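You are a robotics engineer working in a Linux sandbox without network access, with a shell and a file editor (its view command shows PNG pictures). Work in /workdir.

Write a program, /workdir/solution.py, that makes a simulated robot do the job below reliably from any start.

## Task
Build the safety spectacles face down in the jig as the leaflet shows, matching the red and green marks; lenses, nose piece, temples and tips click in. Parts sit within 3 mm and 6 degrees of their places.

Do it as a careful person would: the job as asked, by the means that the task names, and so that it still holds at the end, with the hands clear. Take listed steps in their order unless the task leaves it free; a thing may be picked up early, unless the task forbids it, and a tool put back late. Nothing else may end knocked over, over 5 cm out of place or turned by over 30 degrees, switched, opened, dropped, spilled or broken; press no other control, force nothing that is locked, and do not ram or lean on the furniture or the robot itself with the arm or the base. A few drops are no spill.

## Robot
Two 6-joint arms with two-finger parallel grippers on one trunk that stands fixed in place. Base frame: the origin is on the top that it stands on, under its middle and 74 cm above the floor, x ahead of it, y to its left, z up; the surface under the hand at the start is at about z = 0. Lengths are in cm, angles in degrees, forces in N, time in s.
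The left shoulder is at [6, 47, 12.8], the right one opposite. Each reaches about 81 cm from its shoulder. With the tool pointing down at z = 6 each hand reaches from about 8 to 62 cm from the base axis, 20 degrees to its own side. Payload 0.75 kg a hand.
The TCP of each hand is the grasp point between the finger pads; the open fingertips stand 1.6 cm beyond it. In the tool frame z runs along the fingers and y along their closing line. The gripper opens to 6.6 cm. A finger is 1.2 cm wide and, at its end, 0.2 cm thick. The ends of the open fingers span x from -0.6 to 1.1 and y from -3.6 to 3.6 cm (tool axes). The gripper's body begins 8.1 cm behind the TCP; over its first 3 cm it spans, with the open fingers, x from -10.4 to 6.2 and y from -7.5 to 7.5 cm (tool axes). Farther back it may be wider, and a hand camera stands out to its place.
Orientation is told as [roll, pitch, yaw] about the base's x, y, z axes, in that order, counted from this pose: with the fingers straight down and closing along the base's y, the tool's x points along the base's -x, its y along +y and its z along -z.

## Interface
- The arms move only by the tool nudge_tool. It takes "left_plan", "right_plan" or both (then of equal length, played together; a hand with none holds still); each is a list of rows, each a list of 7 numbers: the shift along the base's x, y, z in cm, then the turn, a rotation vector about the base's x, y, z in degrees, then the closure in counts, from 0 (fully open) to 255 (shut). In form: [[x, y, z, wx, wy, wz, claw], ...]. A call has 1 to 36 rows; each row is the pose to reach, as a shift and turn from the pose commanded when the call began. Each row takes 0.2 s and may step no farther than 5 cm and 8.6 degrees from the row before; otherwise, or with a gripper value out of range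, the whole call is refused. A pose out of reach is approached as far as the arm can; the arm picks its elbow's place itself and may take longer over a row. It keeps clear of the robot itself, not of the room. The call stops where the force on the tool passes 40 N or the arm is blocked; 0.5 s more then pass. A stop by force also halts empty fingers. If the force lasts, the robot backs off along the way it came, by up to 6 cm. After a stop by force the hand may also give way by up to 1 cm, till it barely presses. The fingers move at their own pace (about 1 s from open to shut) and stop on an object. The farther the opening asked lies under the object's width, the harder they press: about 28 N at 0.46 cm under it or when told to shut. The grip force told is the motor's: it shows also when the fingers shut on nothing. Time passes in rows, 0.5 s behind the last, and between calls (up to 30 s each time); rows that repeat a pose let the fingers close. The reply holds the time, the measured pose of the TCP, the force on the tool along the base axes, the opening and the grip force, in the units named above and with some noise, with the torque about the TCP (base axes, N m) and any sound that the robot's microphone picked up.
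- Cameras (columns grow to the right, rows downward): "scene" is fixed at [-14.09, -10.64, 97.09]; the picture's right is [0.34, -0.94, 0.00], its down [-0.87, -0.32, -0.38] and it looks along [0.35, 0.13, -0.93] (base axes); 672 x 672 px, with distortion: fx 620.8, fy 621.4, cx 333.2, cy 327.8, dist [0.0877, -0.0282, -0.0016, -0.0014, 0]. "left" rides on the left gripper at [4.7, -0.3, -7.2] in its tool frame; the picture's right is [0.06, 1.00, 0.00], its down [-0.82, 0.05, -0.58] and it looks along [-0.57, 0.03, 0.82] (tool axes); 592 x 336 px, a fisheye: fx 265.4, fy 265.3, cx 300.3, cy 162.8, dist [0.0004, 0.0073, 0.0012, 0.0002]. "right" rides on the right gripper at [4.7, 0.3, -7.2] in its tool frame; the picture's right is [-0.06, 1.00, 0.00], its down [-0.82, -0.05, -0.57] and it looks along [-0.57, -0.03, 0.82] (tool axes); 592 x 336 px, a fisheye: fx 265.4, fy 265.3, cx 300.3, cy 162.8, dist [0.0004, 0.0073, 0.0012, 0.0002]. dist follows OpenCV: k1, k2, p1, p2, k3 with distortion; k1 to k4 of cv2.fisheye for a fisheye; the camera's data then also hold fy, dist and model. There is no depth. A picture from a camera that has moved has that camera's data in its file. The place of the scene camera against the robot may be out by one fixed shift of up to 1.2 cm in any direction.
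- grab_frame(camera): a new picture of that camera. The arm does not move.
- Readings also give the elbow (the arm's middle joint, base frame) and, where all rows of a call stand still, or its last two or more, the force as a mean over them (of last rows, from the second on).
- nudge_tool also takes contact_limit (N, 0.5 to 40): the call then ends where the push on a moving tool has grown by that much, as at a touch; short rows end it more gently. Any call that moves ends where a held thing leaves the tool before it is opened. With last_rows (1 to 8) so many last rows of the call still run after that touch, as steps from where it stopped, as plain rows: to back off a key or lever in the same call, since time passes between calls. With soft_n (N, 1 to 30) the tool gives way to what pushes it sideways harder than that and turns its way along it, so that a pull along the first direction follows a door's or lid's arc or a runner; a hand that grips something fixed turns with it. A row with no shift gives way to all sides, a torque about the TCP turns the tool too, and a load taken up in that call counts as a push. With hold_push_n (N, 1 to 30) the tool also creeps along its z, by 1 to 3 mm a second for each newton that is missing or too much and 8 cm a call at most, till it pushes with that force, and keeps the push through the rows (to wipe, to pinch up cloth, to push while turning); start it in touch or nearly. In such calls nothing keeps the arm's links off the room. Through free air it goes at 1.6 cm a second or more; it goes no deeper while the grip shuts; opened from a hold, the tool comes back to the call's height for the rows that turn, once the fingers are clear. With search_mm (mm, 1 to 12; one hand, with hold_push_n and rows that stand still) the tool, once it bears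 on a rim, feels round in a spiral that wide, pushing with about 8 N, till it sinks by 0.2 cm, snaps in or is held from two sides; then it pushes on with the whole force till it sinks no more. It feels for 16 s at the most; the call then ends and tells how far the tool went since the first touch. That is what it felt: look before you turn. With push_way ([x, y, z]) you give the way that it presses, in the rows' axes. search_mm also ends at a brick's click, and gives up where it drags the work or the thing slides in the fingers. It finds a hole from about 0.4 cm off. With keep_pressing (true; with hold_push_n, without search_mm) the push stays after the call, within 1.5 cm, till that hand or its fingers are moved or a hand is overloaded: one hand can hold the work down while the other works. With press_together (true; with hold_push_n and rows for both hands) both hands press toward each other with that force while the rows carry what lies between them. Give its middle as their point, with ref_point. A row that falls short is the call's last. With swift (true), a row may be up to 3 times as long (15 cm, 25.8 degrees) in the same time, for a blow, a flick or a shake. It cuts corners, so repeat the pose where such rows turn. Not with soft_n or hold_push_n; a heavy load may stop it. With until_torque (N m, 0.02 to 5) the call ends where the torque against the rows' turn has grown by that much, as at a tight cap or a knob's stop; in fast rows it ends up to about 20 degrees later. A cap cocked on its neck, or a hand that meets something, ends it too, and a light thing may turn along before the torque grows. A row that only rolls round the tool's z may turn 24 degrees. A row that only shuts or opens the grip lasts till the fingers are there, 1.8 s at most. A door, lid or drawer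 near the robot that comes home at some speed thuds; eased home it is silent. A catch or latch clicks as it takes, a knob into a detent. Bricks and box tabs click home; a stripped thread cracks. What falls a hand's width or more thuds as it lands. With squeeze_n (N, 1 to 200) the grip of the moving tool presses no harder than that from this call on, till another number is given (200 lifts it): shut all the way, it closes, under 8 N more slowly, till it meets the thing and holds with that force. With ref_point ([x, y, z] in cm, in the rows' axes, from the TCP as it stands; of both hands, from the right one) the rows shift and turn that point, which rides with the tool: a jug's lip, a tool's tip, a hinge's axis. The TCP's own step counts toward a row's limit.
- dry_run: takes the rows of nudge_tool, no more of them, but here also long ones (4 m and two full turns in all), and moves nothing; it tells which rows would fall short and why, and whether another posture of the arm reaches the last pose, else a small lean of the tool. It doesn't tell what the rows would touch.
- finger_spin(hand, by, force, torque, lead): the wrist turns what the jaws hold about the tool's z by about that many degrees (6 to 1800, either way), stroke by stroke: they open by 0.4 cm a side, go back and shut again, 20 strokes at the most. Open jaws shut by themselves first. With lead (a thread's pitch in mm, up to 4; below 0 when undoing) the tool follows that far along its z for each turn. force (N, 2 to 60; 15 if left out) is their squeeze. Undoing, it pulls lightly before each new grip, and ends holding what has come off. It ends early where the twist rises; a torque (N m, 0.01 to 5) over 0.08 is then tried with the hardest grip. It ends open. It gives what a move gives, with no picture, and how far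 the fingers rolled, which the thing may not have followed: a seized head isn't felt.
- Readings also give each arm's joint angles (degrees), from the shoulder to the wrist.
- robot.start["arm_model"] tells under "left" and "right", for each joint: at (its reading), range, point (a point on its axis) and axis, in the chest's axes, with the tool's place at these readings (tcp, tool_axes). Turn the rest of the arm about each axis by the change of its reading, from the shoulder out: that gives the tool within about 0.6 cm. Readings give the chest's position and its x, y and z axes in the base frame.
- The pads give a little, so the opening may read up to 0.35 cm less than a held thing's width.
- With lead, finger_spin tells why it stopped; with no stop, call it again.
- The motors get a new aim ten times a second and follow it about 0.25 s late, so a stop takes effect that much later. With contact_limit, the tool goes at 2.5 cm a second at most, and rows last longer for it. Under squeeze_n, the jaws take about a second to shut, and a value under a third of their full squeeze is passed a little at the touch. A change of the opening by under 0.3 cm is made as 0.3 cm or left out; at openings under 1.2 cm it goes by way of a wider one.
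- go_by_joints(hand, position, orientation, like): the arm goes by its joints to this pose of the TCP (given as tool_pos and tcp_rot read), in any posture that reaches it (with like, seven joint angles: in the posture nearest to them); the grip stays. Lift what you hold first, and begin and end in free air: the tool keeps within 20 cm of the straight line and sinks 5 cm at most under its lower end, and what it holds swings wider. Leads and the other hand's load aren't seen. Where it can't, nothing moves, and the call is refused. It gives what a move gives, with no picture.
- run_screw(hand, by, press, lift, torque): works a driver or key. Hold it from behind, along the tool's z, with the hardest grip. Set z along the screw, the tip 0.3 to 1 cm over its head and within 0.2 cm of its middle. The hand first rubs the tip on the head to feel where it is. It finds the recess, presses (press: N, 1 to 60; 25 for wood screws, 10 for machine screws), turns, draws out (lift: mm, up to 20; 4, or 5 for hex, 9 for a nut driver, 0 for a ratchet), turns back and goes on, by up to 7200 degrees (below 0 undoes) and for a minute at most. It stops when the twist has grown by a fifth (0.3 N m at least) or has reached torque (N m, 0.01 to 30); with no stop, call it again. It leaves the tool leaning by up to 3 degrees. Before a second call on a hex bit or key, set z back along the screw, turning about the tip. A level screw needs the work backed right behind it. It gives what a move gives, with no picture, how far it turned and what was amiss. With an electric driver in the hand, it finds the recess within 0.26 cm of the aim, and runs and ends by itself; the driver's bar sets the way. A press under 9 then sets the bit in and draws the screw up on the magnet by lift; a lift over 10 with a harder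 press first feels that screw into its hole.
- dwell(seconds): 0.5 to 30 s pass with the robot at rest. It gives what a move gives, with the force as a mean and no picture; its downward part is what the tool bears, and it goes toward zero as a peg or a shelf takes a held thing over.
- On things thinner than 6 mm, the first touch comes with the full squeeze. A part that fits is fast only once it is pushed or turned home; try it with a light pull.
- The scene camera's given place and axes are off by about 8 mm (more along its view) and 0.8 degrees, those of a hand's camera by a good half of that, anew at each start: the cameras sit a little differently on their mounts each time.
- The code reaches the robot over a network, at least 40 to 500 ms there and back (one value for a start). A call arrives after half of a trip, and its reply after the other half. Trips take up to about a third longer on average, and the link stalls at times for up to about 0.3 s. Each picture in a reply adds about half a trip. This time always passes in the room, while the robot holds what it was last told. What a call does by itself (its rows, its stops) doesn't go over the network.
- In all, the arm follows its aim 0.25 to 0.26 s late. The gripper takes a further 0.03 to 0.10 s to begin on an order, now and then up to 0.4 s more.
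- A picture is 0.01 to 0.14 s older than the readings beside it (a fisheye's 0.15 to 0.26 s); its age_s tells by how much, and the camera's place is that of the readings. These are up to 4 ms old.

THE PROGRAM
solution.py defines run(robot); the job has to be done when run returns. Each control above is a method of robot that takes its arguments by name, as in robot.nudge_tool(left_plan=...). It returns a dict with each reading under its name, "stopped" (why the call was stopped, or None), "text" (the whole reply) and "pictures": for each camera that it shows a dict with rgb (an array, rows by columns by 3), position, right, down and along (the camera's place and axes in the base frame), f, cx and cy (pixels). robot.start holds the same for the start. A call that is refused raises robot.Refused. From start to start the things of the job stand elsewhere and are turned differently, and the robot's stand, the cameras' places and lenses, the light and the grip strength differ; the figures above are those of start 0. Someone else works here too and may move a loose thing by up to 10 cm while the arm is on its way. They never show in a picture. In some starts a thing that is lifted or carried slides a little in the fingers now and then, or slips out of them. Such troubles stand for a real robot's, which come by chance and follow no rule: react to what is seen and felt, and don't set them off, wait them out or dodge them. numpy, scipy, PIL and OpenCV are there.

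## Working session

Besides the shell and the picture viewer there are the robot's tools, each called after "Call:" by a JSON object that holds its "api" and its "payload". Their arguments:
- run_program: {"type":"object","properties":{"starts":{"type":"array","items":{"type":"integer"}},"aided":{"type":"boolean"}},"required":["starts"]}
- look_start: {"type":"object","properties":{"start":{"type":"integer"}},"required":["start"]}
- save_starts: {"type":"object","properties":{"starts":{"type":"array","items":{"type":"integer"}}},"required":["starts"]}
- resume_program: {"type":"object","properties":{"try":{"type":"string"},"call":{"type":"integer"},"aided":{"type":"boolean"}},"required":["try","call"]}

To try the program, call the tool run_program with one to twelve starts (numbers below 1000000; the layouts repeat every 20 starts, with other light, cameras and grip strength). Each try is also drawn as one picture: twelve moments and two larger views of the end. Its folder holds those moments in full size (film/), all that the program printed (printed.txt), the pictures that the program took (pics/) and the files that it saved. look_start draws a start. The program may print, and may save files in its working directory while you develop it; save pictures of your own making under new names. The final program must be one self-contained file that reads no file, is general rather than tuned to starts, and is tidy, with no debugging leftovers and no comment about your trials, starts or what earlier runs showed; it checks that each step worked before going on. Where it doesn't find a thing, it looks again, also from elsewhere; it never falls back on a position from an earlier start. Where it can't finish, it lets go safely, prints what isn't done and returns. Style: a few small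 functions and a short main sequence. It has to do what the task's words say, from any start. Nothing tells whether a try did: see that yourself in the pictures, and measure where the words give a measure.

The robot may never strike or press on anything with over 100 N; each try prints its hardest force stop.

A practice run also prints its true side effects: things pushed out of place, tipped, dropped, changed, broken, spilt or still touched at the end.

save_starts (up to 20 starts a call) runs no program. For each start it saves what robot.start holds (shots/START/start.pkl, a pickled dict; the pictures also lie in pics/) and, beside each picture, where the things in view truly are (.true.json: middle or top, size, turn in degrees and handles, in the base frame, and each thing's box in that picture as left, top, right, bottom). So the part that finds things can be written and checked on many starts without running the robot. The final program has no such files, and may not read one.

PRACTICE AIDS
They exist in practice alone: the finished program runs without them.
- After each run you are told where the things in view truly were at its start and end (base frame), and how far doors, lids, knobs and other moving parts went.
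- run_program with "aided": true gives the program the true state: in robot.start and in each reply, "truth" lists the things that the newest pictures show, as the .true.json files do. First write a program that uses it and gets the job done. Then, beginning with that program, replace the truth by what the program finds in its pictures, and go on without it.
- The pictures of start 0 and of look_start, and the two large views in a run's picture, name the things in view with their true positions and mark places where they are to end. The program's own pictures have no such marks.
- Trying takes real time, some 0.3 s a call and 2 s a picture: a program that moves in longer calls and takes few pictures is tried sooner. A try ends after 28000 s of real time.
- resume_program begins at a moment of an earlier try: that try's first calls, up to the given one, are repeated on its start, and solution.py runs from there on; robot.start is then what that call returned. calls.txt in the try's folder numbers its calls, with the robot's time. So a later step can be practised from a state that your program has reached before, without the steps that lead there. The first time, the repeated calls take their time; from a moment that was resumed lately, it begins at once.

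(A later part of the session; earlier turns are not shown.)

```bash
cd /workdir; cat src/5_find.py src/6_arm.py
```

```text
# ---------------------------------------------------------------- loose parts

RANGES = {  # of the features, once a picture is balanced on the table's mat
    'blue': ((0, -1, .22), (6, .1, 2)), 'amber': ((4.3, .05, -3), (6, 1, -.45)), 'orange': ((4.2, .2, -2), (6, 1, -.3)),
    'grey': ((0, -.26, -.25), (5.15, .12, .22)), 'clear': ((4.9, -.42, -.12), (5.75, .05, .18)),
    'red': ((4.3, .3, -.4), (6, 2, .4)), 'green': ((4.4, -2, -1), (6, -.2, .1))}
ALIKE = {'blue': ['blue'], 'amber': ['amber', 'orange'], 'orange': ['amber', 'orange', 'red'],
         'grey': ['grey', 'finger', 'post', 'pin', 'hole'], 'clear': ['clear', 'metal', 'post', 'pin']}
OTHER = {'red': 'green', 'green': 'red'}


def balanced(view, label):
    """The picture's features, with the mat brought to its usual looks, and where it shows just what the labels say."""
    looks, plain = features(view.rgb), np.zeros(label.shape, bool)
    for region in (label == k for k in np.nonzero(np.bincount(label.ravel()) > 1500)[0]):
        off = looks[region] - np.median(looks[region], 0)
        tint = norm(off[:, 1:])
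        plain[region] = (tint < np.clip(2.2 * np.median(tint), .02, .15)) & (abs(off[:, 0]) < .45)
    mat = looks[(label == 0) & (looks[..., 1] < -.3)]
    return looks + LOOKS[0] - (np.median(mat, 0) if len(mat) else LOOKS[0]), plain


class Sighting:
    """What a picture says about a lost part: for it where its colour shows unaccounted for, against it where all is plain."""

    def __init__(self, world, view, camera, part):
        self.view, self.camera, self.eye, material = view, camera, camera.T, part.kind.material
        self.memory = world.remember()
        pixels = np.indices(view.size // 2).T * 2 + .5
        depth, label = (a.reshape(pixels.shape[:2]).repeat(2, 0).repeat(2, 1)
                        for a in view.cast(world.scene(), camera.T, pixels.reshape(-1, 2)))
        alike = np.isin(label // 2, [MATERIALS.index(m) for m in ALIKE[material] + ['print']]) | (depth > 150)
        if material in ('grey', 'clear'):  # so are shaded sides, and borders where colours mix
            alike |= (label % 2 == 1) | (label != np.roll(label, (1, 1), (0, 1)))
        alike = binary_dilation(alike, iterations=2)
        looks, plain = balanced(view, label)
        shown = {name: cv2.inRange(looks, *limits) > 0 for name, limits in RANGES.items()}
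        own = binary_opening(shown[material] & ~alike & ~plain, np.ones((2, 2)))
        marked, foreign = (shown[part.colour], shown[OTHER[part.colour]]) if part.kind in (LENS, TEMPLE) else (False, False)
        inside, self.patches = np.zeros_like(own), []
        count, blobs = cv2.connectedComponents(np.uint8(binary_dilation(own, iterations=9 if part.kind in (LENS, TEMPLE) else 2)))
        for blob in (own & (blobs == k) for k in range(1, count)):
            pixels, far = np.argwhere(blob)[:, ::-1], np.median(depth[blob]) - .7
            hull = cv2.fillConvexPoly(np.uint8(blob), cv2.convexHull(pixels), 1) > 0
            inside |= hull & (part.kind in (LENS, TEMPLE))
            place, size = apply(self.eye, far * view.rays(pixels.mean(0)[None])[0]), len(pixels) * (far / view.f[0]) ** 2 / part.kind.area
            mistaken = (hull & foreign & ~plain).sum() > 4 * (hull & marked).sum() + len(pixels) / 100
            if .1 < size < 4 and (abs(place - (26, 0, 0)) < (32, 56, 6)).all() and not mistaken:
                self.patches.append((place, abs(np.log(size))))
        evidence = np.select([own, alike & shown[material], plain, binary_erosion(inside, iterations=3) & foreign,
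                              binary_dilation(inside)], [1, 0, -1, -25, .7], -.4)
        self.maps = np.dstack([evidence, (inside & marked) - .2, depth.clip(0, 200)]).astype(np.float32)

    def places(self, near, within):
        """Where patches of the part's colour lie, those of a likely size and near that place first."""
        ranked = sorted(self.patches, key=lambda patch: patch[1] + 3 * norm(patch[0] - near) / within)
        return [place for place, _ in ranked if norm(place - near) < within]


class Window:
    """A sighting redrawn as a coarse pinhole picture about a place, for trying outlines on."""

    def __init__(self, sighting, part, place):
        eye, cell = sighting.eye, (part.kind.area / 250) ** .5
        self.line = place - eye[:3, 3]
        self.side, self.f = int((4 * part.radius + 4) / cell), norm(self.line) / cell
        self.from_base = inv(pose_from_axes(eye[:3, 3], Rotation.align_vectors([(0, 0, 1)], [self.line])[0].as_matrix()))
        rays = np.dstack([(np.indices((self.side,) * 2).T + .5 - self.side / 2) / self.f, np.ones((self.side,) * 2)])
        pixels = sighting.view.project(rays @ (self.from_base @ eye)[:3, :3])
        blurred = cv2.GaussianBlur(sighting.maps, (0, 0), .3 * sighting.view.f[0] / self.f)
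        maps = cv2.remap(blurred, np.float32(pixels), None, cv2.INTER_LINEAR) * sighting.view.shows(pixels)[..., None]
        self.evidence, self.marked, self.depth = maps.reshape(-1, 3).T
        self.depth /= norm(rays).ravel()

    def cells(self, poses, points):
        """For each pose the cells that the points fall in; negative for points behind or in a known thing."""
        x, y, z = np.float32(self.from_base[:3] @ poses).swapaxes(0, 1) @ np.float32([*points.T, np.ones(len(points))])
        column, row = (np.int32(a * np.float32(self.f) / z + self.side / 2).clip(1, self.side - 1) for a in (x, y))
        cells = row * self.side + column
        return np.where(self.depth[cells] > z - .2, cells, -cells)

    def support(self, poses, points, evidence):
        """For each pose: the evidence in the cells that the points cover, and how many those are."""
        cells = np.sort(self.cells(poses, points))
        fresh = np.diff(cells, prepend=0) != 0
        return (np.where(cells > 0, evidence[cells], np.float32(-.2)) * fresh).sum(1), fresh.sum(1)


def recognise(part, sightings, place, random):
    """The poses near that place in which the part's outline is best borne out, each with how well.

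    Many poses are drawn where the pictures agree on the part's colour, and the best are improved by ever smaller steps.
    A step holds a turn, a shift, and a small shift of its own for each picture.
    """
    points, materials = part.model.fill()
    middle, marks = points.mean(0), np.isin(materials, [MATERIALS.index(m) for m in SIDES])
    points, windows = points - middle, [Window(sighting, part, place) for sighting in sightings]

    def rate(turns, shifts):
        poses, total, area = np.tile(np.eye(4), (len(turns), 1, 1)), 0, 0
        poses[:, :3, :3] = turns.as_matrix()
        for window, own in zip(windows, shifts[:, 1:].swapaxes(0, 1)):
            poses[:, :3, 3] = shifts[:, 0] + own
            support, count = window.support(poses, points, window.evidence)
            facing = (poses[:, :3, 2] @ window.line < 0) | (part.kind is not LENS)
            total += support + 4 * facing * window.support(poses, points[marks], window.marked)[0] - count * norm(own) ** 2
            area += count
        return total + area * (.03 * poses[:, 2, 2] - .03 * (shifts[:, 0, 2] - place[2])), total / area

    seeds = place * (1, 1, 0) + random.uniform((-1, -1, 0), (1, 1, 1.4), (400000, 3)) * (part.radius + 3)
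    likely = sum(np.where(cells > 0, w.evidence[cells], -.5) for w in windows for cells in w.cells(np.eye(4)[None], seeds))
    turns, shifts = Rotation.random(6000, random), np.zeros((6000, len(windows) + 1, 3))
    shifts[:, 0] = random.choice(seeds[np.argsort(-likely.clip(None, .6 * len(windows)))[:300]], (6000, 2)).mean(1)
    shifts[:, 0] -= turns.apply(random.choice(points, 6000)) * random.uniform(0, .6, (6000, 1))
    best = np.argsort(-rate(turns, shifts)[0])[:120]
    scale = np.array([(points.var(0).sum() - points.var(0) + .3) ** -.5, .4 + .3 * points.std(0), *[(.15,) * 3] * len(windows)])
    for size in .35 * .87 ** np.arange(15):
        turns, shifts, each = turns[best], shifts[best], np.repeat(np.arange(len(best)), 16)
        steps = random.normal(0, size * scale, (len(each), *scale.shape))
        steps[:, 1] = turns[each].apply(steps[:, 1])
        scores = rate(turns[each] * Rotation.from_rotvec(steps[:, 0]), shifts[each] + steps[:, 1:])[0]
        steps = steps[np.argsort(-scores.reshape(-1, 16))[:, :4] + np.arange(0, len(each), 16)[:, None]].mean(1)
        turns, shifts = turns * Rotation.from_rotvec(steps[:, 0]), shifts + steps[:, 1:]
        scores, shares = rate(turns, shifts)
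        best = np.argsort(-scores)
        twins = np.tril(abs(turns[best].as_quat() @ turns[best].as_quat().T) > .99, -1).sum(1)
        best = best[twins <= 10 * size][:int(.85 * len(best)) + 1]
    return [(pose_from_axes(shifts[k, 0], turns[k].as_matrix().T) @ pose(-middle), shares[k])
            for k in best[:5] if shares[k] > .1 and scores[k] > .75 * scores.max()]


# ---------------------------------------------------------------- arms

JOINTS = [0, 1, 3, 4, 5, 6]
UPPER_ARM, FOREARM, HAND, REACH = np.array([5.95, 0, 30]), 30., 20., 59.
LIMITS = np.radians([(-150, 150), (-95, 69), (15, 165), (-150, 150), (12, 120), (-168, 168)]).T
SLACK = np.array([.12, .9, .3, .25, .25, .25])  # degrees that a joint lets its aim run ahead before it follows
PAD = np.array([.33, 0, 1.7])  # the middle of the fingertips' ends in the tool frame
FULL_WIDTH = 6.6


def hold(point, turn=(0, 0, 0)):
    """The tool's pose with its fingertips at that point."""
    return pose(point, turn) @ DOWN @ pose(-PAD)


def backed(T, share=1.):
    """The tool's pose on its way to a grip or from it."""
    return raised(T @ pose((0, 0, -2.5 * share)), 1.5 * share)


class JointOffsets(Body):
    """True less told joint angles, in radians."""

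    def __init__(self, world, name):
        super().__init__(world, name, None)
        self.angles = np.zeros(6)

    def correct(self, errors):
        self.angles = self.angles + errors


class Arm(Body):
    """An arm's geometry with its gripper and camera; T is the tool's true pose."""

    def __init__(self, start, world, side):
        model = start['arm_model'][side]
        self.world, self.side = world, side
        self.shoulder = np.add(model['point'][1], start['chest position'])
        self.signs = np.where([1, 0, 0, 1, 0, 1], np.sign(model['axis'][0][2]), 1)
        self.fingers, self.gripper = {s: finger_shape(s) for s in (1, -1)}, gripper_shape()
        self.housing = Bulk([(self.gripper, np.eye(4))])
        self.read(start)
        self.offsets = JointOffsets(world, side + ' joints')
        super().__init__(world, side + ' hand', self.told)
        effect = np.zeros((len(world.cov), 6))
        effect[self.offsets.slot], effect[self.slot] = np.eye(6), self.twists(self.angles)
        effect *= np.radians([.8, .8, 1, 2.5, 2, 2.5])
        world.cov += effect @ effect.T
        world.loosen(self, .1, .2)
        eye = View(start['pictures'][side]).T
        self.told_mount = inv(self.told) @ eye
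        self.camera = world.put(Body(world, side + ' camera', eye), self, eye)
        world.loosen(self.camera, .35, .45)

    def read(self, reply):
        self.told = pose(reply[self.side + '_tool_pos'], reply[self.side + '_tcp_rot']) @ DOWN
        self.angles = np.radians(reply[self.side + '_joint angles'])[JOINTS]
        self.width = reply[self.side + '_grip_width']
        self.force = np.array(reply[self.side + '_contact_force'])

    def links(self, angles):
        """The frame after each joint, with the number of the axis that it turns about."""
        T = np.eye(4)
        for offset, axis, angle in zip((self.shoulder, 0, UPPER_ARM, (0, 0, FOREARM), 0, 0), (2, 1, 1, 2, 1, 2),
                                       angles * self.signs):
            link, i, j = np.eye(4), (axis + 1) % 3, (axis + 2) % 3
            link[:3, 3], link[[i, i, j, j], [i, j, i, j]] = offset, (np.cos(angle), -np.sin(angle), np.sin(angle), np.cos(angle))
            T = T @ link
            yield T, axis

    def tool(self, angles):
        return list(self.links(angles))[-1][0] @ pose((0, 0, HAND))

    def twists(self, angles):
        return np.transpose([adjoint(T)[:, 3 + axis] for T, axis in self.links(angles)]) * self.signs

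    def jacobian(self):
        """Shift and turn of the tool, in cm and degrees, for a degree of each joint."""
        twists = adjoint(pose(-self.told[:3, 3])) @ self.twists(self.angles)
        return np.vstack([np.radians(twists[:3]), twists[3:]])

    def posture(self, T, spare=0.):
        """The told joint angles that put the tool truly at T; None if that is out of reach or too near the mast."""
        wrist = apply(T, (0, 0, -HAND)) - self.shoulder
        upper, span, out = norm(UPPER_ARM), norm(wrist), norm(wrist[:2])
        nearest = self.shoulder[:2] + wrist[:2] * np.clip(-self.shoulder[:2] @ wrist[:2] / out ** 2, 0, 1)
        if not 16 < span < upper + FOREARM or out < 10 or norm(nearest) < 8:
            return None
        crook, swing = np.arctan2(UPPER_ARM[0], UPPER_ARM[2]), np.arctan2(wrist[1], wrist[0])
        lean = np.arctan2(out, wrist[2]) - np.arccos((upper ** 2 + span ** 2 - FOREARM ** 2) / (2 * upper * span)) - crook
        bend = np.arccos((span ** 2 - upper ** 2 - FOREARM ** 2) / (2 * upper * FOREARM)) + crook
        turn = Rotation.from_euler('ZY', (swing, lean + bend)).inv() * Rotation.from_matrix(T[:3, :3])
        angles = np.r_[swing, lean, bend, turn.as_euler('ZYZ')] * self.signs - self.offsets.angles
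        span = np.sqrt(upper ** 2 + FOREARM ** 2 + 2 * upper * FOREARM * np.cos(angles[2] - crook))
        inside = (angles > LIMITS[0] + spare / 20) & (angles < LIMITS[1] - spare / 20)
        return angles if inside.all() and span < REACH - spare else None

    def follow(self, told, angles):
        """Carries the hand, and what rides on it, from that earlier reading to the present one."""
        before, after = (self.tool(q + self.offsets.angles) @ inv(self.tool(q)) @ T
                         for T, q in ((told, angles), (self.told, self.angles)))
        step = after @ inv(before)
        self.world.move(self, step, self.offsets, self.twists(self.angles + self.offsets.angles)
                        - adjoint(step) @ self.twists(angles + self.offsets.angles))
        way = gap(self.told, told)
        far = min(1, norm(way[:3]) / 15 + norm(way[3:]) / 45) ** .5
        self.world.loosen(self, .012 + .08 * far, .05 + .15 * far)

    def jaws(self, width):
        return [(shape, pose((0, s * width / 2, 0))) for s, shape in self.fingers.items()]

    def solids(self):
        return [(shape, self.T @ T) for shape, T in self.jaws(self.width)] + [(self.gripper, self.T)]

    def load(self):
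        return [body for body in self.world.riders(self) if body.shape]

    def bulk(self, width):
        """The gripper at that opening with what it holds, in the tool frame."""
        return Bulk(self.jaws(width) + [(self.gripper, np.eye(4))] + [(b.shape, inv(self.T) @ b.T) for b in self.load()])

    def clears(self, obstacles, T, width):
        return obstacles.room(self.housing, T, 1) > .8 and obstacles.room(Bulk(self.jaws(width)), T, .1) > .03

    def strain(self, *poses):
        """How awkward the worst of these poses is for the arm."""
        postures = [self.posture(T, 1) for T in poses]
        return max(np.inf if q is None else 1.5 + abs(q) @ (0, 0, -.8, .3, 0, .5) for q in postures)

    def route(self, goal):
        """Postures that lead to the goal clear of things: ways grow from both ends, mostly upward, till two of them join."""
        obstacles, bulk, random = self.world.obstacles(self), self.bulk(self.width), self.world.random
        ends = [(T, obstacles.room(bulk, T, 2.5) - .15) for T in (self.T, goal)]

        def leg(a, b):
            return np.linspace(a, b, int(norm((b - a) * (28, 28, 24, 17, 17, 17))) + 2)

        def clear(a, b):
            return all(obstacles.room(bulk, T, 2.6) > min(margin, *(room + margin * norm(gap(T, E)[:3]) / 16 for E, room in ends))
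                       for T in (self.tool(q + self.offsets.angles) for q in random.permutation(leg(a, b))))

        def straightened(stops):
            k = next((k for k in range(len(stops) - 1, 1, -1) if clear(stops[0], stops[k])), 1)
            return [leg(stops[0], stops[k])] + (straightened(stops[k:]) if k < len(stops) - 1 else [])

        ways = [[self.angles]], [[self.posture(goal)]]
        expect(ways[1][0][0] is not None, f'the {self.side} hand does not reach there')
        for k, margin in enumerate(2.5 * .998 ** np.arange(1000)):
            way, other = (side[random.integers(len(side))] for side in (ways[k % 2], ways[1 - k % 2]))
            if k:
                T, size = self.tool(way[-1] + self.offsets.angles), random.uniform(.2, min(2, .8 + k / 60))
                shift, turn = random.normal((0, 0, 5), 2) * size, random.normal(0, 4, 3) * size
                way = way + [self.posture(pose(shift) @ T @ pose((0, 0, -2 * size), turn))]
                if way[-1] is None or not clear(*way[-2:]):
                    continue
                ways[k % 2].append(way)
            if clear(way[-1], other[-1]):
                return np.vstack(straightened((way + other[::-1])[::(1, -1)[k % 2]]))
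        raise Trouble(f'no clear way for the {self.side} hand')


class Hand(Arm):
    """Moves an arm and looks through its camera."""

    def __init__(self, robot, world, side):
        super().__init__(robot.start, world, side)
        self.robot, self.claw, self.parked = robot, 0, False
        self.lag = np.zeros(6)  # how far each joint's aim is ahead within its slack
        self.lead = np.zeros(3)  # how far the aim has run ahead since the tool last stood free

    def listen(self, reply):
        self.world.clicked |= any(word in str(reply.get('heard')) for word in ('snap', 'click'))
        return reply

    def look(self, *watched):
        """Takes a picture; what a hand holds and the watched parts may turn out to have shifted."""
        view = View(self.listen(self.robot.grab_frame(camera=self.side))['pictures'][self.side])
        before, self.told = self.told, view.T @ inv(self.told_mount)
        self.follow(before, self.angles)
        bodies = [body for body in self.world.bodies if body.shape and body.tracked]
        doubts = [(body, ((.25 * k, .03, .25 * k), (1, 7 * k, 1), body.base.T @ pose(PAD)))
                  for body in bodies if isinstance(body.base, Hand) for k in (1, 3)]
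        self.world.observe(view, self.camera, bodies, doubts + [(body, (.25, 2.5)) for body in watched])
        return view

    def play(self, rows, **options):
        """Runs rows of shift and turn from the present aim, and notes how far the tool now lags behind it."""
        told, angles, lag = self.told, self.angles, self.jacobian() @ self.lag
        plan = [[*map(float, row), self.claw] for row in rows]
        reply = self.listen(self.robot.nudge_tool(**{self.side + '_plan': plan}, **options))
        self.read(reply)
        self.follow(told, angles)
        short = np.array(rows[-1]) - gap(self.told, told)
        self.lag = np.clip(np.linalg.lstsq(self.jacobian(), lag + short, rcond=1e-3)[0], -SLACK, SLACK)
        self.lead = self.lead + short[:3]
        self.stopped, self.parked = reply['stopped'], False
        if self.stopped:
            self.lag, self.lead = np.zeros(6), np.zeros(3)
            expect('left the tool' not in self.stopped, 'it slipped out of the fingers')

    def shift(self, way):
        """Moves the aim by a shift and a turn."""
        way = np.r_[way, np.zeros(6 - len(way))]
        rows = int(max(norm(way[:3]) / 2, norm(way[3:]) / 6)) + 1
        self.play([way * k / rows for k in range(1, min(rows, 36) + 1)])

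    def grip(self, width):
        """Opens or shuts the fingers to that width."""
        self.claw = int(np.clip(255 * (1 - width / FULL_WIDTH), 0, 255))
        self.play([np.zeros(6)] * 4)

    def step(self, goal):
        """Moves towards a pose, taking up the slack of the joints that have to turn back."""
        jacobian, way = self.jacobian(), gap(goal, self.T)
        turns = np.linalg.lstsq(jacobian, way, rcond=1e-3)[0]
        wanted = SLACK * np.clip(turns / (.08 + .05 * SLACK), -1, 1)
        self.shift(way + jacobian @ np.where((wanted - self.lag) * turns > 0, wanted - self.lag, 0))

    def go(self, goal, within=.4, tries=10):
        """Brings the tool straight to a pose, till the fingertips lie within that of their place along each axis."""
        self.lead = np.zeros(3)
        for _ in range(tries):
            if abs(apply(goal, PAD) - apply(self.T, PAD)).max() < within and norm(gap(goal, self.T)[3:]) < 1 + 3 * within:
                return True
            self.step(goal)
            if self.stopped or self.force[2] > 11 or norm(self.force) > 20:
                self.relax()
                break
        return False

    def sink(self, body, goal, pace, push, give=3., care=0):
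        """Lowers the tool without turning it and steers the body that rides on it to the goal's place.

        With care it goes slower while it is off to a side. It ends at a click, once it pushes that much harder,
        is pushed aside hard, or once the aim has run ahead by `give`.
        """
        limit, lead = max(self.force[2], 1) + push, self.lead[2]
        while (way := goal[:3, 3] - body.T[:3, 3])[2] < -.03 and not self.world.clicked:
            off = norm(way[:2]) + 1e-9
            self.shift([*way[:2] * np.clip(.04 / off, .5, 1), -np.clip(-way[2] - care * off, .05, pace)])
            if self.stopped or self.force[2] > limit or norm(self.force[:2]) > 22 or lead - self.lead[2] > give:
                break

    def feel(self):
        """Lets the robot feel round for the hole under what it holds, and push it in."""
        self.play([np.zeros(6)] * 5, hold_push_n=15, push_way=[0, 0, -1], search_mm=2.5)

    def relax(self):
        """Takes back what the aim has run ahead, so that the tool presses no more."""
        self.shift(-self.lead)

    def lift(self, height):
        start = self.T
        for up in np.linspace(.7, height, int(height / 1.2) + 1):
            self.step(raised(start, up))

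    def withdraw(self):
        start = self.T
        for share in (.2, .5, 1):
            self.step(backed(start, share))

    def travel(self, goal, within=.6):
        """Takes the tool to a pose by a clear way."""
        poses = [self.tool(q) for q in self.route(goal)]
        for k in range(0, len(poses) - 1, 24):
            self.play([gap(T, poses[k]) for T in poses[k + 1:k + 25]])
            expect(not self.stopped, f'the {self.side} hand was stopped: {self.stopped}')
        self.go(goal, within, tries=4)
```

```bash
cd /workdir; cat src/7_cell.py
```

```text
# ---------------------------------------------------------------- the cell

# A pinch closes along the y of its frame, the fingertips `depth` beyond its origin; it serves best at `pitch`.
Pinch = namedtuple('Pinch', 'origin turn width depth pitch cost')
# A part's outline usually has about that `area`; on a table it rests at one of its `rolls`. At `mouth` over its seat it first
# meets what takes it. If it has `play`, it drops into place from that far aside and from under `low`; if not, it is held
# till it clicks.
Kind = namedtuple('Kind', 'material area rolls mouth play low pinches')
ALONG_X, ALONG_Y = (0, 0, 90), (0, 0, 0)
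FRAME = Kind('blue', 18, (0,), .6, .25, .85, (
    Pinch((BRIDGE_X, 0, .3), ALONG_X, 1.26, .1, -12, 0), *(Pinch((0, 3.3 * s, .3), ALONG_X, 4.8, .1, -12, 4) for s in (1, -1))))
LENS = Kind('amber', 15, (0,), .25, .2, 1.1, (Pinch((0, 0, .3), ALONG_X, 3.89, .05, -15, 0),))
NOSE = Kind('grey', 4, (0,), .52, 0, 0, (
    Pinch((.15, 0, .5), ALONG_Y, 1.52, .2, -10, 0), Pinch((.1, 0, .19), (90, 0, 0), 1.42, .35, 0, 2),
    *(Pinch((.2, .22 * s, .22), (45 * s, 0, 0), 1.72, .3, 0, 2) for s in (1, -1))))
TEMPLE = Kind('blue', 5, (90, -90), .82, 0, 0, (
    Pinch((0, 0, 3.6), ALONG_Y, .39, .6, -35, 0), Pinch((0, 0, 3.4), ALONG_X, .88, .35, -40, 1),
    Pinch((0, 0, 4.8), ALONG_X, .88, .35, -40, 3), Pinch((0, 0, 7.5), ALONG_X, .72, .35, -40, 9)))
SHIELD = Kind('clear', 8, (90, -90), 10.45, .4, 7.5, (
    Pinch((-1.38, 0, .85), ALONG_X, 4.02, .35, -40, 0), Pinch((0, 0, 1.2), ALONG_Y, .78, .4, -35, 4)))
TIP = Kind('orange', 4, (90, -90), 1.66, 0, 0, (
    Pinch((0, 0, 1.2), ALONG_X, 1.01, .35, -50, 0), Pinch((0, 0, 1.2), ALONG_Y, .61, .5, -50, 4)))


class Part(Body):
    """A part of the spectacles, which belongs at `place` on `home`. Its shape is None while it has to be found."""

    def __init__(self, world, name, kind, model, home, place):
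        super().__init__(world, name, np.eye(4))
        self.kind, self.model, self.home, self.place = kind, model, home, place
        self.colour, self.radius = name.split()[0], norm(np.ptp(model.wire, axis=0)) / 2
        self.clicked, self.misses, self.rolls = False, 0, kind.rolls

    def seat(self, offset=(0, 0, 0)):
        return self.home.T @ pose(np.add(self.place, offset))

    def height(self):
        return (inv(self.seat()) @ self.T)[2, 3]

    def mouth(self):
        """How high over its seat the held part first meets what takes it; with a lens, the fingers may do so before."""
        if self.kind is not LENS:
            return self.kind.mouth
        return max(self.kind.mouth, .4 - apply(inv(self.T) @ self.base.T, Bulk(self.base.jaws(0)).wire)[:, 2].min())

    def near_seat(self, aside, above, turn):
        way = gap(inv(self.seat()) @ self.T, np.eye(4))
        return bool(self.shape) and norm(way[:2]) < aside and abs(way[2]) < above and norm(way[3:]) < turn

    def supports(self):
        """The parts that it is built on."""
        return [*self.home.supports(), self.home] if isinstance(self.home, Part) else []

    def seen(self):
        return (self.match or 0) > (.35 if self.kind is SHIELD else .5)

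    def done(self):
        if self.kind is FRAME or self.kind is SHIELD:
            return not isinstance(self.base, Hand) and self.near_seat(*((.25, .17, 2.5) if self.kind is FRAME else (.3, .3, 9)))
        return self.clicked


class Cell:
    """The robot's two hands, the bench and the parts, these in the order in which they go in."""

    def __init__(self, robot):
        self.robot, self.world, self.parts = robot, World(), []
        world = self.world
        self.hands = [Hand(robot, world, side) for side in ('left', 'right')]
        self.overhead = Body(world, 'scene camera', View(robot.start['pictures']['scene']).T)
        world.loosen(self.overhead, .7, .6)
        Body(world, 'stand', np.eye(4), stand_shape()).tracked = False
        self.bench = Body(world, 'bench', pose((26, 0, 0)), bench_shape())
        world.loosen(self.bench, (6, 9, .1), (.05, .05, 1))
        self.leaflet = Body(world, 'leaflet', np.eye(4))
        frame = self.frame = self.add('frame', FRAME, frame_shape(), self.bench, (0, 0, 3.01),
                                      (-3.5, 25.02, 2.4), (.4, .3, .03), (.5, .5, 2))
        for colour, side in SIDES.items():
            self.add(colour + ' lens', LENS, lens_shape(colour), frame, (0, RIM_Y * side, .29), (6, 25.02 + 5 * side, 2.6))
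        self.add('nose piece', NOSE, nose_shape(), frame, (BRIDGE_X, 0, .59), (-3, -30.02, 1.43))
        temples = {side: self.add(colour + ' temple', TEMPLE, temple_shape(colour), frame, (SOCKET_X, SOCKET_Y * side, .28),
                                  (4.97, -20.02 + 2.5 * side, .6), .03, (.5, 1, 1)) for colour, side in reversed(SIDES.items())}
        for colour, side in reversed(SIDES.items()):
            self.add(colour + ' side shield', SHIELD, shield_shape(), temples[side], (0, 0, .8),
                     (-2.5, -20.02 + 2.5 * side, 1.43), .02, (.5, .5, 2))
        for colour, side in SIDES.items():
            self.add(colour + ' side ear tip', TIP, tip_shape(), temples[side], (0, 0, 9.59),
                     (5.03, -30.02 - 2.5 * side, 1.43), .03, (1, 3, 2))

    def add(self, name, kind, model, home, place, holder, *play):
        """A part is first looked for at its holder in the tray; where that leaves it little play, by its edges."""
        part = self.world.put(Part(self.world, name, kind, model, home, place), self.bench, self.bench.T @ pose(holder))
        if play:
            part.shape = model
            self.world.loosen(part, *play)
        self.parts.append(part)
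        return part

    def settle(self):
        """Finds the bench and the leaflet in the start's pictures."""
        world, leaflet = self.world, self.leaflet
        views = [(View(self.robot.start['pictures'][name]), camera)
                 for name, camera in (('scene', self.overhead), *((h.side, h.camera) for h in self.hands))]
        for (view, camera), fingers in zip(views, ([], *([h] for h in self.hands))):
            world.fit(view, camera, fingers + [self.bench])
        world.put(leaflet, self.bench, self.bench.T @ pose((16, -6, 0))).shape = leaflet_shape()
        known = world.remember()
        world.loosen(leaflet, (3, 6, .2), (.3, 1, 12))
        for view, camera in views:
            world.fit(view, camera, [leaflet])
        found = leaflet.T
        world.recall(known)
        leaflet.T, leaflet.tracked = found, False

    def nudged(self):
        """Admits that the frame may have shifted between its pins."""
        self.world.loosen(self.frame, (.04, .04, .005), (.03, .05, .3))

    def level(self):
        """A frame that is between the pins lies flat on the jig."""
        world, frame = self.world, self.frame
        x, y, *_, yaw = gap(frame.T, frame.seat())
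        world.move(frame, pose((x, y, 0)) @ frame.seat() @ pose(turn=(0, 0, yaw)) @ inv(frame.T))
        for part in world.riders(frame):
            world.loosen(world.put(part, part.base, part.T), .02, .1 if part is frame else 1)
        self.nudged()

    def park(self, hand):
        if not hand.parked:
            side = np.sign(hand.shoulder[1])
            hand.travel(hold((27, 44 * side, 24), (0, 0, -20 * side)), 2)
            hand.parked = True

    def use(self, hand):
        """Clears the bench for this hand."""
        for other in self.hands:
            if other is not hand:
                self.park(other)
        return hand

    def face(self, hand, target, distance, tilt, earlier):
        """Brings the hand's camera to see a point, across the lines of sight from the earlier places; False if it cannot."""
        eye, lines = (inv(hand.T) @ hand.camera.T)[:3, 3], [(place - target) / norm(place - target) for place in earlier]
        obstacles, bulk, choices = self.world.obstacles(hand), hand.bulk(FULL_WIDTH), []
        for yaw, pitch, far in product(range(0, 360, 20), range(-45, 16, 15), (distance, distance + 4, distance + 8)):
            T = pose(target, (0, pitch, yaw)) @ DOWN @ pose(-eye - far * np.array([-.37, 0, .93]))
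            angles, sight = hand.posture(T, .5), (apply(T, eye) - target) / far
            if angles is not None and all(norm(sight - line) > .5 for line in lines) and (room := obstacles.room(bulk, T, 2.5)) > 1.8:
                hidden = 1.5 - obstacles.distance(target + np.linspace(2.5, far, 30)[:, None] * sight, 1.5)
                alike = sum((sight[:2] @ line[:2]) ** 2 for line in lines)
                choices.append((norm(angles - hand.angles) / 2 + abs(pitch - tilt) / 30 + far / 5 + hidden + 8 * alike - room, T))
        if choices:
            hand.travel(min(choices, key=lambda choice: choice[0])[1], 1.2)
            if hand.width < FULL_WIDTH - .5:
                hand.grip(FULL_WIDTH)
        return bool(choices)

    def helpers(self, hand, target):
        """The other hand, if it can watch this one's work from the side."""
        return [other for other in self.hands if other is not hand and self.face(other, target, 17, -30, [hand.camera.T[:3, 3]])]

    def sighting(self, part, target, distance, earlier=()):
        """What the nearer hand sees of a part at a point, first from above, then from the side; None if it cannot look."""
        hand = self.use(min(self.hands, key=lambda h: norm(h.shoulder - target) + 6 * h.parked))
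        if self.face(hand, target, distance, -30 * bool(earlier), [sighting.eye[:3, 3] for sighting in earlier]):
            return Sighting(self.world, hand.look(), hand.camera, part)

    def leads(self, part):
        """Places where a lost part may be: where it was, and what the scene camera and the hands show of its colour."""
        last = np.append(part.T[:2, 3], np.clip(part.T[2, 3], 1, 3))
        if part.kind is not NOSE or part.base is not self.bench:
            yield last
        for hand in self.hands:
            self.park(hand)
        view = View(self.robot.grab_frame(camera='scene')['pictures']['scene'])
        self.world.fit(view, self.overhead, [self.bench])
        yield from Sighting(self.world, view, self.overhead, part).places(last, 100)[:3]
        stations = [np.array((x, y, 1.)) for x in (9, 25, 40) for y in (-38, -14, 10, 34)]
        for station in sorted(stations, key=lambda station: norm(station - last)):
            if sighting := self.sighting(part, station, 28):
                yield from sighting.places(station, 16)[:2]

    def examine(self, part, place):
        """Looks at a place from three or four sides; if the part is made out there, it is known from then on."""
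        sightings = []
        while len(sightings) < 4 and (sighting := self.sighting(part, place, 11 + 2.2 * part.radius, sightings)):
            sightings.append(sighting)
            near = sighting.places(place, 6 + part.radius)
            if len(sightings) < 3 and not near:
                return False
            place = near[0] if len(sightings) == 1 else place
            if len(sightings) > 2 and self.make_out(part, sightings, place):
                return True
        return len(sightings) == 2 and self.make_out(part, sightings, place)

    def make_out(self, part, sightings, place):
        """Of the poses in which the part's outline fits, takes the one in which its edges do so best, if any."""
        now = self.world.remember()
        trials = [(share / 2 + match, memory) for T, share in recognise(part, sightings, place, self.world.random)
                  for match, memory in [self.trial(part, T, sightings, place)] if match > .5]
        self.world.recall(max(trials, key=lambda trial: trial[0], default=(0, now))[1])
        return bool(trials)

    def trial(self, part, T, sightings, place):
        """Lays the part on the edges in one sighting after another; tells how well that went, and the world as it then is."""
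        world, matches = self.world, []
        for sighting in sightings:
            world.recall(sighting.memory)
            world.move(part, T @ inv(part.T))
            world.put(part, self.bench, T).shape = part.model
            world.loosen(part, (.12, .12, .1), 3, pose_from_axes(place, sighting.eye[:3, :3].T))
            world.fit(sighting.view, sighting.camera, [part])
            T, matches = part.T, matches + [part.match or 0]
        sunk = -world.obstacles(part, self.leaflet).distance(apply(T, part.model.wire), 0)
        world.move(part, pose((0, 0, sunk)))
        world.loosen(part, .1, 2)
        return np.mean(matches) - max(0, sunk - .3), world.remember()

    def find(self, part):
        expect(any(self.examine(part, place) for place in self.leads(part)), 'it is nowhere to be seen')
```

```bash
cd /workdir; cat src/8_skills.py
```

```text
# ---------------------------------------------------------------- choosing grips

# T is the tool's pose on the part. The grip lasts down to `slide` over the seat; if that is None, it does not get there.
Grip = namedtuple('Grip', 'cost hand T pinch opening slide')
TRIES = 8
LIFT = 3.5
DETOUR = 35  # what it costs to lay a part down and take it anew
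ASIDE = [(0, 0), (0, 0), (0, .06), (0, -.06), (.06, 0), (-.06, 0), (0, .12), (0, -.12)]  # from the seat, try by try


def laid(T, roll, slant):
    """The turn nearest to that roll in which a part, held by this grip, leaves the hand no more slanted than that."""
    along = (pose(turn=(roll, 0, 0)) @ T)[:3, 2]
    axis, tilt = np.cross(-along, (0, 0, 1)), np.radians(max(0, lean(-along) - slant))
    return screw((0, 0, 0, *axis / (norm(axis) + 1e-9) * tilt)) @ pose(turn=(roll, 0, 0)), tilt


def pinches(cell, part):
    """The pinches on a part and on what has clicked into it, each with its frame on the part."""
    for rider in cell.world.riders(part):
        if rider is part or rider.clicked:
            yield from ((pinch, inv(part.T) @ rider.T @ pose(pinch.origin, pinch.turn)) for pinch in rider.kind.pinches)


def grips(cell, part):
    """All the grips that a hand reaches, each with its cost."""
    for (pinch, origin), flip, pitch in product(pinches(cell, part), (0, 180), range(-180, 180, 5)):
        T = origin @ hold((0, 0, 0), (0, pitch, flip)) @ pose((0, 0, pinch.depth))
        pick, slant = part.T @ T, lean(-(part.T @ T)[:3, 2])
        for hand in cell.hands if slant < 62 else ():
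            cost = pinch.cost + max(0, slant - 45) / 5 + hand.strain(pick, backed(pick), raised(pick, LIFT))
            if cost == np.inf:
                continue
            costs = {slide: 1.5 * slide + abs(pitch - pinch.pitch) / 8 + hand.strain(*seat_poses(part, T, slide))
                     for slide in ((2.5, 6.5) if part.kind is SHIELD else (.25,)) if abs(pitch) < 66}
            costs[None] = DETOUR + 14 * min(laid(T, roll, 45)[1] for roll in part.rolls) + slant / 20
            for slide, (shallow, margin) in product(costs, ((0, 1.4), (0, .7), (.15, .7), (.3, .7), (.45, .7), (.6, .7))):
                if costs[slide] < np.inf and shallow < pinch.depth + .3:
                    yield Grip(cost + costs[slide] + 6 * shallow - margin, hand, T @ pose((0, 0, -shallow)), pinch,
                               pinch.width + margin, slide)


def seat_poses(part, T, slide):
    low = part.seat((0, 0, slide)) @ T
    return low, backed(low), part.seat((0, 0, part.kind.mouth + 2.5)) @ T


def cheapest_grip(cell, part):
    others = cell.world.obstacles(part, *cell.hands)
    own = Bulk([(rider.shape, inv(part.T) @ rider.T) for rider in cell.world.riders(part) if rider.shape])
    for grip in sorted(grips(cell, part), key=lambda grip: grip.cost):
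        poses = [part.T @ grip.T, backed(part.T @ grip.T), *(seat_poses(part, grip.T, grip.slide) if grip.slide else ())]
        if all(grip.hand.clears(others, T, grip.opening) for T in poses) and grip.hand.clears(own, grip.T, grip.pinch.width + .3):
            return grip
    return Grip(np.inf, *[None] * 5)


def choose_grip(cell, part):
    grip = cheapest_grip(cell, part)
    if grip.slide or part.kind is not TEMPLE:
        return grip
    part.T = part.T @ pose(turn=(0, 0, 180))  # a temple is the same either way round
    return cheapest_grip(cell, part)


def grip_if(cell, part, moved, T):
    """The best grip on a part, were that other part, or itself, at pose T."""
    moved.T, T = T, moved.T
    grip, moved.T = choose_grip(cell, part), T
    return grip


def next_part(cell):
    """The first part that is not in yet; of a pair, the one that leaves the better grips for both."""
    def cost(first, second):
        return choose_grip(cell, first).cost + grip_if(cell, second, first, first.seat()).cost

    waiting = sorted((part for part in cell.parts if not part.done()), key=lambda part: part.base not in cell.hands)
    pair = [part for part in waiting if part.kind is waiting[0].kind and part.shape and part.base is cell.bench]
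    if len(pair) == 2 and cost(*pair[::-1]) < cost(*pair) - 1:
        return pair[1]
    return waiting[0] if waiting else None


# ---------------------------------------------------------------- handling parts

def confirm(hand, part):
    """Looks whether the part still lies where it is thought to."""
    hand.look(part)
    if not part.seen():
        part.shape = None
        raise Trouble('it is not where it was')


def holds(hand, part):
    return part.base is hand and hand.width > part.grip.pinch.width / 2 - .05


def take(cell, part):
    grip = part.grip = choose_grip(cell, part)
    if not grip.hand:
        part.shape = None
        raise Trouble('there is no room to grip it')
    hand = cell.use(grip.hand)
    hand.grip(grip.opening)
    hand.travel(backed(part.T @ grip.T))
    confirm(hand, part)
    expect(not part.done(), 'it is in its seat after all')
    hand.go(backed(part.T @ grip.T, .4), .25)
    confirm(hand, part)
    hand.go(part.T @ grip.T @ pose((0, 0, .12 * part.misses)), .09, tries=14)
    hand.grip(0)
    if not -.45 < hand.width - grip.pinch.width < .3:
        hand.grip(grip.opening)
        hand.withdraw()
        cell.world.loosen(part, .3, 4)
        part.misses += 1
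        raise Trouble('the fingers missed it')
    part.base, part.misses = hand, 0
    aside = apply(inv(hand.T) @ part.T @ grip.T, PAD)[1]
    cell.world.move(part, pose(-aside * hand.T[:3, 1]))
    cell.world.loosen(part, (.08, .04, .08), (2, 3, 2), hand.T @ pose(PAD))
    hand.lift(LIFT)
    check_load(cell, part)


def check_load(cell, part, helpers=()):
    hand = part.base
    expect(holds(hand, part), 'it slipped out of the fingers')
    cell.world.loosen(part, (.02, .005, .02), (.2, 1, .2), hand.T @ pose(PAD))
    for onlooker in (hand, *helpers):
        onlooker.look(*part.supports())


def carried(part, offset):
    """The tool's pose that brings the part that far from its seat."""
    return part.seat(offset) @ inv(part.T) @ part.base.T


def reaches_seat(part):
    """Whether the hand can bring the part to its seat as it has come to lie in the fingers."""
    hand, slide = part.base, part.grip.slide
    return slide and all(hand.posture(T) is not None for T in seat_poses(part, inv(part.T) @ hand.T, slide))


def hover(cell, part, aside, helpers):
    """Brings the part just over the mouth of its seat, from above, so that the joints' slack is taken up."""
    hand, mouth = part.base, part.mouth()
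    hand.go(carried(part, (*aside, mouth + 2.5)), .3)
    check_load(cell, part, helpers)
    hand.step(carried(part, (*aside, mouth + 2.1)))
    hand.sink(part, part.seat((*aside, mouth + 1.5)), .25, 10)
    if norm(gap(part.seat(), part.T)[3:]) > .7:
        hand.step(carried(part, (*aside, min(part.height() - .2, mouth + 1.3))))
    hand.sink(part, part.seat((*aside, mouth + .9)), .25, 10)
    check_load(cell, part, helpers)
    hand.sink(part, part.seat((*aside, mouth + .25)), .2, 10, care=8)
    hand.lead = np.zeros(3)


def lay(hand, part, aside):
    """Lowers the frame till it touches, and a lens till it nearly does."""
    hand.sink(part, part.seat((*aside, part.mouth() + .15 if part.kind is LENS else 0)), .12, 3, give=.25)


def thread(hand, part, aside):
    """Slides a shield down its temple."""
    if engage(hand, part, aside, give=1):
        hand.sink(part, part.seat((*aside, part.grip.slide)), .55, 4)


def plug(hand, part, aside):
    """Pushes a part in till it clicks; a tip's temple would give way to feeling round."""
    if not engage(hand, part, aside, give=1 if part.kind is TIP else .35) and part.kind is not TIP:
        hand.relax()
        hand.feel()
    if part.near_seat(.35, part.kind.mouth - .17, 10):
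        hand.sink(part, part.seat((*aside, -.5)), .25, 28, give=6)


def engage(hand, part, aside, give):
    hand.sink(part, part.seat((*aside, part.kind.mouth - .4)), .15, 4.5, give)
    return hand.world.clicked or part.height() < part.kind.mouth - .17


def back_out(cell, part):
    hand = part.base
    hand.lift(max(1, part.kind.mouth + 2.5 - part.height()))
    cell.world.loosen(part, (.05, .01, .05), (.5, 2, .5), hand.T @ pose(PAD))


def insert(cell, part):
    """Tries the part in its seat, each time a little farther from where that is seen to be, and lets it go there."""
    hand, mouth = part.base, part.kind.mouth
    enter = {FRAME: lay, LENS: lay, SHIELD: thread}.get(part.kind, plug)
    cell.use(hand).travel(carried(part, (0, 0, mouth + 2.7)))
    helpers = cell.helpers(hand, part.seat((0, 0, mouth + .5))[:3, 3])
    for aside in ASIDE:
        hover(cell, part, aside, helpers)
        enter(hand, part, aside)
        hand.relax()
        if part is not cell.frame:
            cell.nudged()
        if part.kind.play and not cell.world.clicked:
            check_load(cell, part, helpers)
        if cell.world.clicked or part.near_seat(part.kind.play, part.kind.low, 7):
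            return leave(cell, part, helpers)
        back_out(cell, part)
    raise Trouble('it does not go in')


def let_go(part, base):
    hand, part.base = part.base, base
    hand.grip(part.grip.opening)
    hand.withdraw()


def leave(cell, part, helpers):
    """Lets go of a part in or over its seat, and looks where it has come to rest."""
    hand = part.base
    let_go(part, part.home)
    cell.world.move(part, part.seat() @ inv(part.T))
    for rider in cell.world.riders(part):
        cell.world.loosen(cell.world.put(rider, rider.base, rider.T), .03, 1)
    if not cell.world.clicked:
        cell.world.loosen(part, (.08, .08, .1), 1)
    inspect(cell, part, (hand, *helpers))


def inspect(cell, part, onlookers):
    """A part that has not clicked and does not show at its seat counts as lost."""
    matches = []
    for onlooker in onlookers:
        onlooker.look(*part.supports(), *[part] * (not cell.world.clicked))
        matches.append(part.seen())
    if not cell.world.clicked and not any(matches):
        part.shape = None


def press(cell, lens):
    """Pushes a lens home with the shut fingertips, drawing it to the middle of its rim as they bear on it."""
    hand = lens.grip.hand
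    touch = raised(lens.grip.T, .25)
    spot = pose((lens.T - lens.seat())[:3, 3]) @ lens.seat() @ touch
    cell.use(hand).grip(0)
    hand.travel(raised(spot, 2), .3)
    hand.step(raised(spot, 1.4))
    hand.sink(hand, raised(spot, .3), .25, 10)
    hand.lead = np.zeros(3)
    hand.sink(hand, raised(spot, -.8), .2, 3)
    hand.sink(hand, raised(lens.seat() @ touch, -.8), .3, 25, give=6, care=5)
    hand.relax()
    hand.lift(3)
    if cell.world.clicked:
        cell.world.put(lens, lens.home, lens.seat())
    cell.world.loosen(lens, *((.03, 1) if cell.world.clicked else (.2, 3)))
    cell.nudged()
    inspect(cell, lens, [hand])


def resting_places(cell, part):
    """Free places on the table where the hand can lay its part, in random order: cost, the tool's pose, the part's at rest."""
    hand, grip, random = part.base, inv(part.T) @ part.base.T, cell.world.random
    obstacles, bulk = cell.world.obstacles(hand), hand.bulk(part.grip.opening)
    for x, y, yaw, slant in random.uniform((9, -48, 0, 25), (48, 48, 360, 70), (20000, 4)):
        spot, roll = pose((x, y, 0), (0, 0, yaw)), random.choice(part.rolls)
        turn, tilt = laid(grip, roll, slant)
        rest, tilted = (raised(spot @ T, -apply(T, part.model.wire)[:, 2].min()) for T in (pose(turn=(roll, 0, 0)), turn))
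        tool, around = tilted @ grip, apply(rest, part.model.wire) * (1, 1, 0) + (0, 0, 3)
        cost = hand.strain(tool, raised(tool, 3)) + 25 * tilt + norm(rest[:3, 3] - cell.bench.T[:3, 3]) / 15
        if (cost < np.inf and obstacles.distance(around, 3) > 2.8 and hand.clears(obstacles, raised(tool, .4), part.grip.opening)
                and obstacles.room(bulk, raised(tool, 2.5), 3) > 2):
            yield cost, tool, rest


def best_place(cell, part):
    """The tool's pose that lays the part where it is best taken up again; if no place serves, it is to be turned over next."""
    choices = []
    for cost, tool, rest in sorted(islice(resting_places(cell, part), 200), key=lambda place: place[0])[:100]:
        if sum(direct for _, direct, _, _ in choices) < 5:
            again = grip_if(cell, part, part, rest)
            choices.append((cost + again.cost, bool(again.slide), rest, tool))
    expect(choices, 'there is no free place to lay it down')
    _, direct, rest, tool = min(choices, key=lambda choice: choice[0])
    if not direct:
        part.rolls = [-90 * round(rest[2, 1])]
    return tool


def set_down(cell, part):
    hand, goal = part.base, best_place(cell, part)
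    hand.travel(raised(goal, 2.5))
    hand.look()
    hand.step(raised(goal, 1.5))
    hand.sink(hand, raised(goal, .6), .3, 10)
    hand.lead = np.zeros(3)
    hand.sink(hand, raised(goal, -1), .2, 4.5, give=.5)
    hand.relax()
    let_go(part, None)
    part.shape = None


def mount(cell, part):
    """Brings one part from wherever it is into its seat, or at least into a better position for that."""
    cell.world.clicked = False
    if not part.shape:
        cell.find(part)
    if part.base in cell.hands or not (part.done() or part.kind is LENS and part.near_seat(.2, .25, 5)):
        if part.base not in cell.hands:
            take(cell, part)
        if not reaches_seat(part):
            return set_down(cell, part)
        insert(cell, part)
    if part.kind is LENS and not cell.world.clicked and part.near_seat(.8, .6, 10):
        press(cell, part)
    part.clicked = cell.world.clicked
    expect(part.done(), 'it is not in its seat')
    if part is cell.frame:
        cell.level()


def recover(cell, part):
    """After a trouble the hand gets clear of the seat; what has left it lies there or has to be found again."""
    hand = part.base
    if hand in cell.hands:
        hand.grip(0)
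        at_seat = part.near_seat(.6, part.kind.mouth + .5, 15)
        if cell.world.clicked or at_seat and not holds(hand, part):
            leave(cell, part, ())
        elif at_seat:
            back_out(cell, part)
        elif not holds(hand, part):
            part.base = part.shape = None
            hand.lift(3)
    part.clicked = cell.world.clicked


def attempt(cell, step, thing):
    """Runs a step; True unless it met with trouble."""
    try:
        step(cell, thing)
        return True
    except (Trouble, cell.robot.Refused) as trouble:
        print(f'{thing.name}: {trouble}')
        return False


def run(robot):
    cell = Cell(robot)
    cell.settle()
    tries = dict.fromkeys(cell.parts, 0)
    while (part := next_part(cell)) and tries[part] < TRIES:
        tries[part] += 1
        if not attempt(cell, mount, part):
            attempt(cell, recover, part)
    if part and part.base in cell.hands:
        attempt(cell, set_down, part)
    for hand in cell.hands:
        attempt(cell, Cell.park, hand)
    missing = [part.name for part in cell.parts if not part.done()]
    print('Not done: ' + ', '.join(missing) if missing else 'The spectacles are built.')
```

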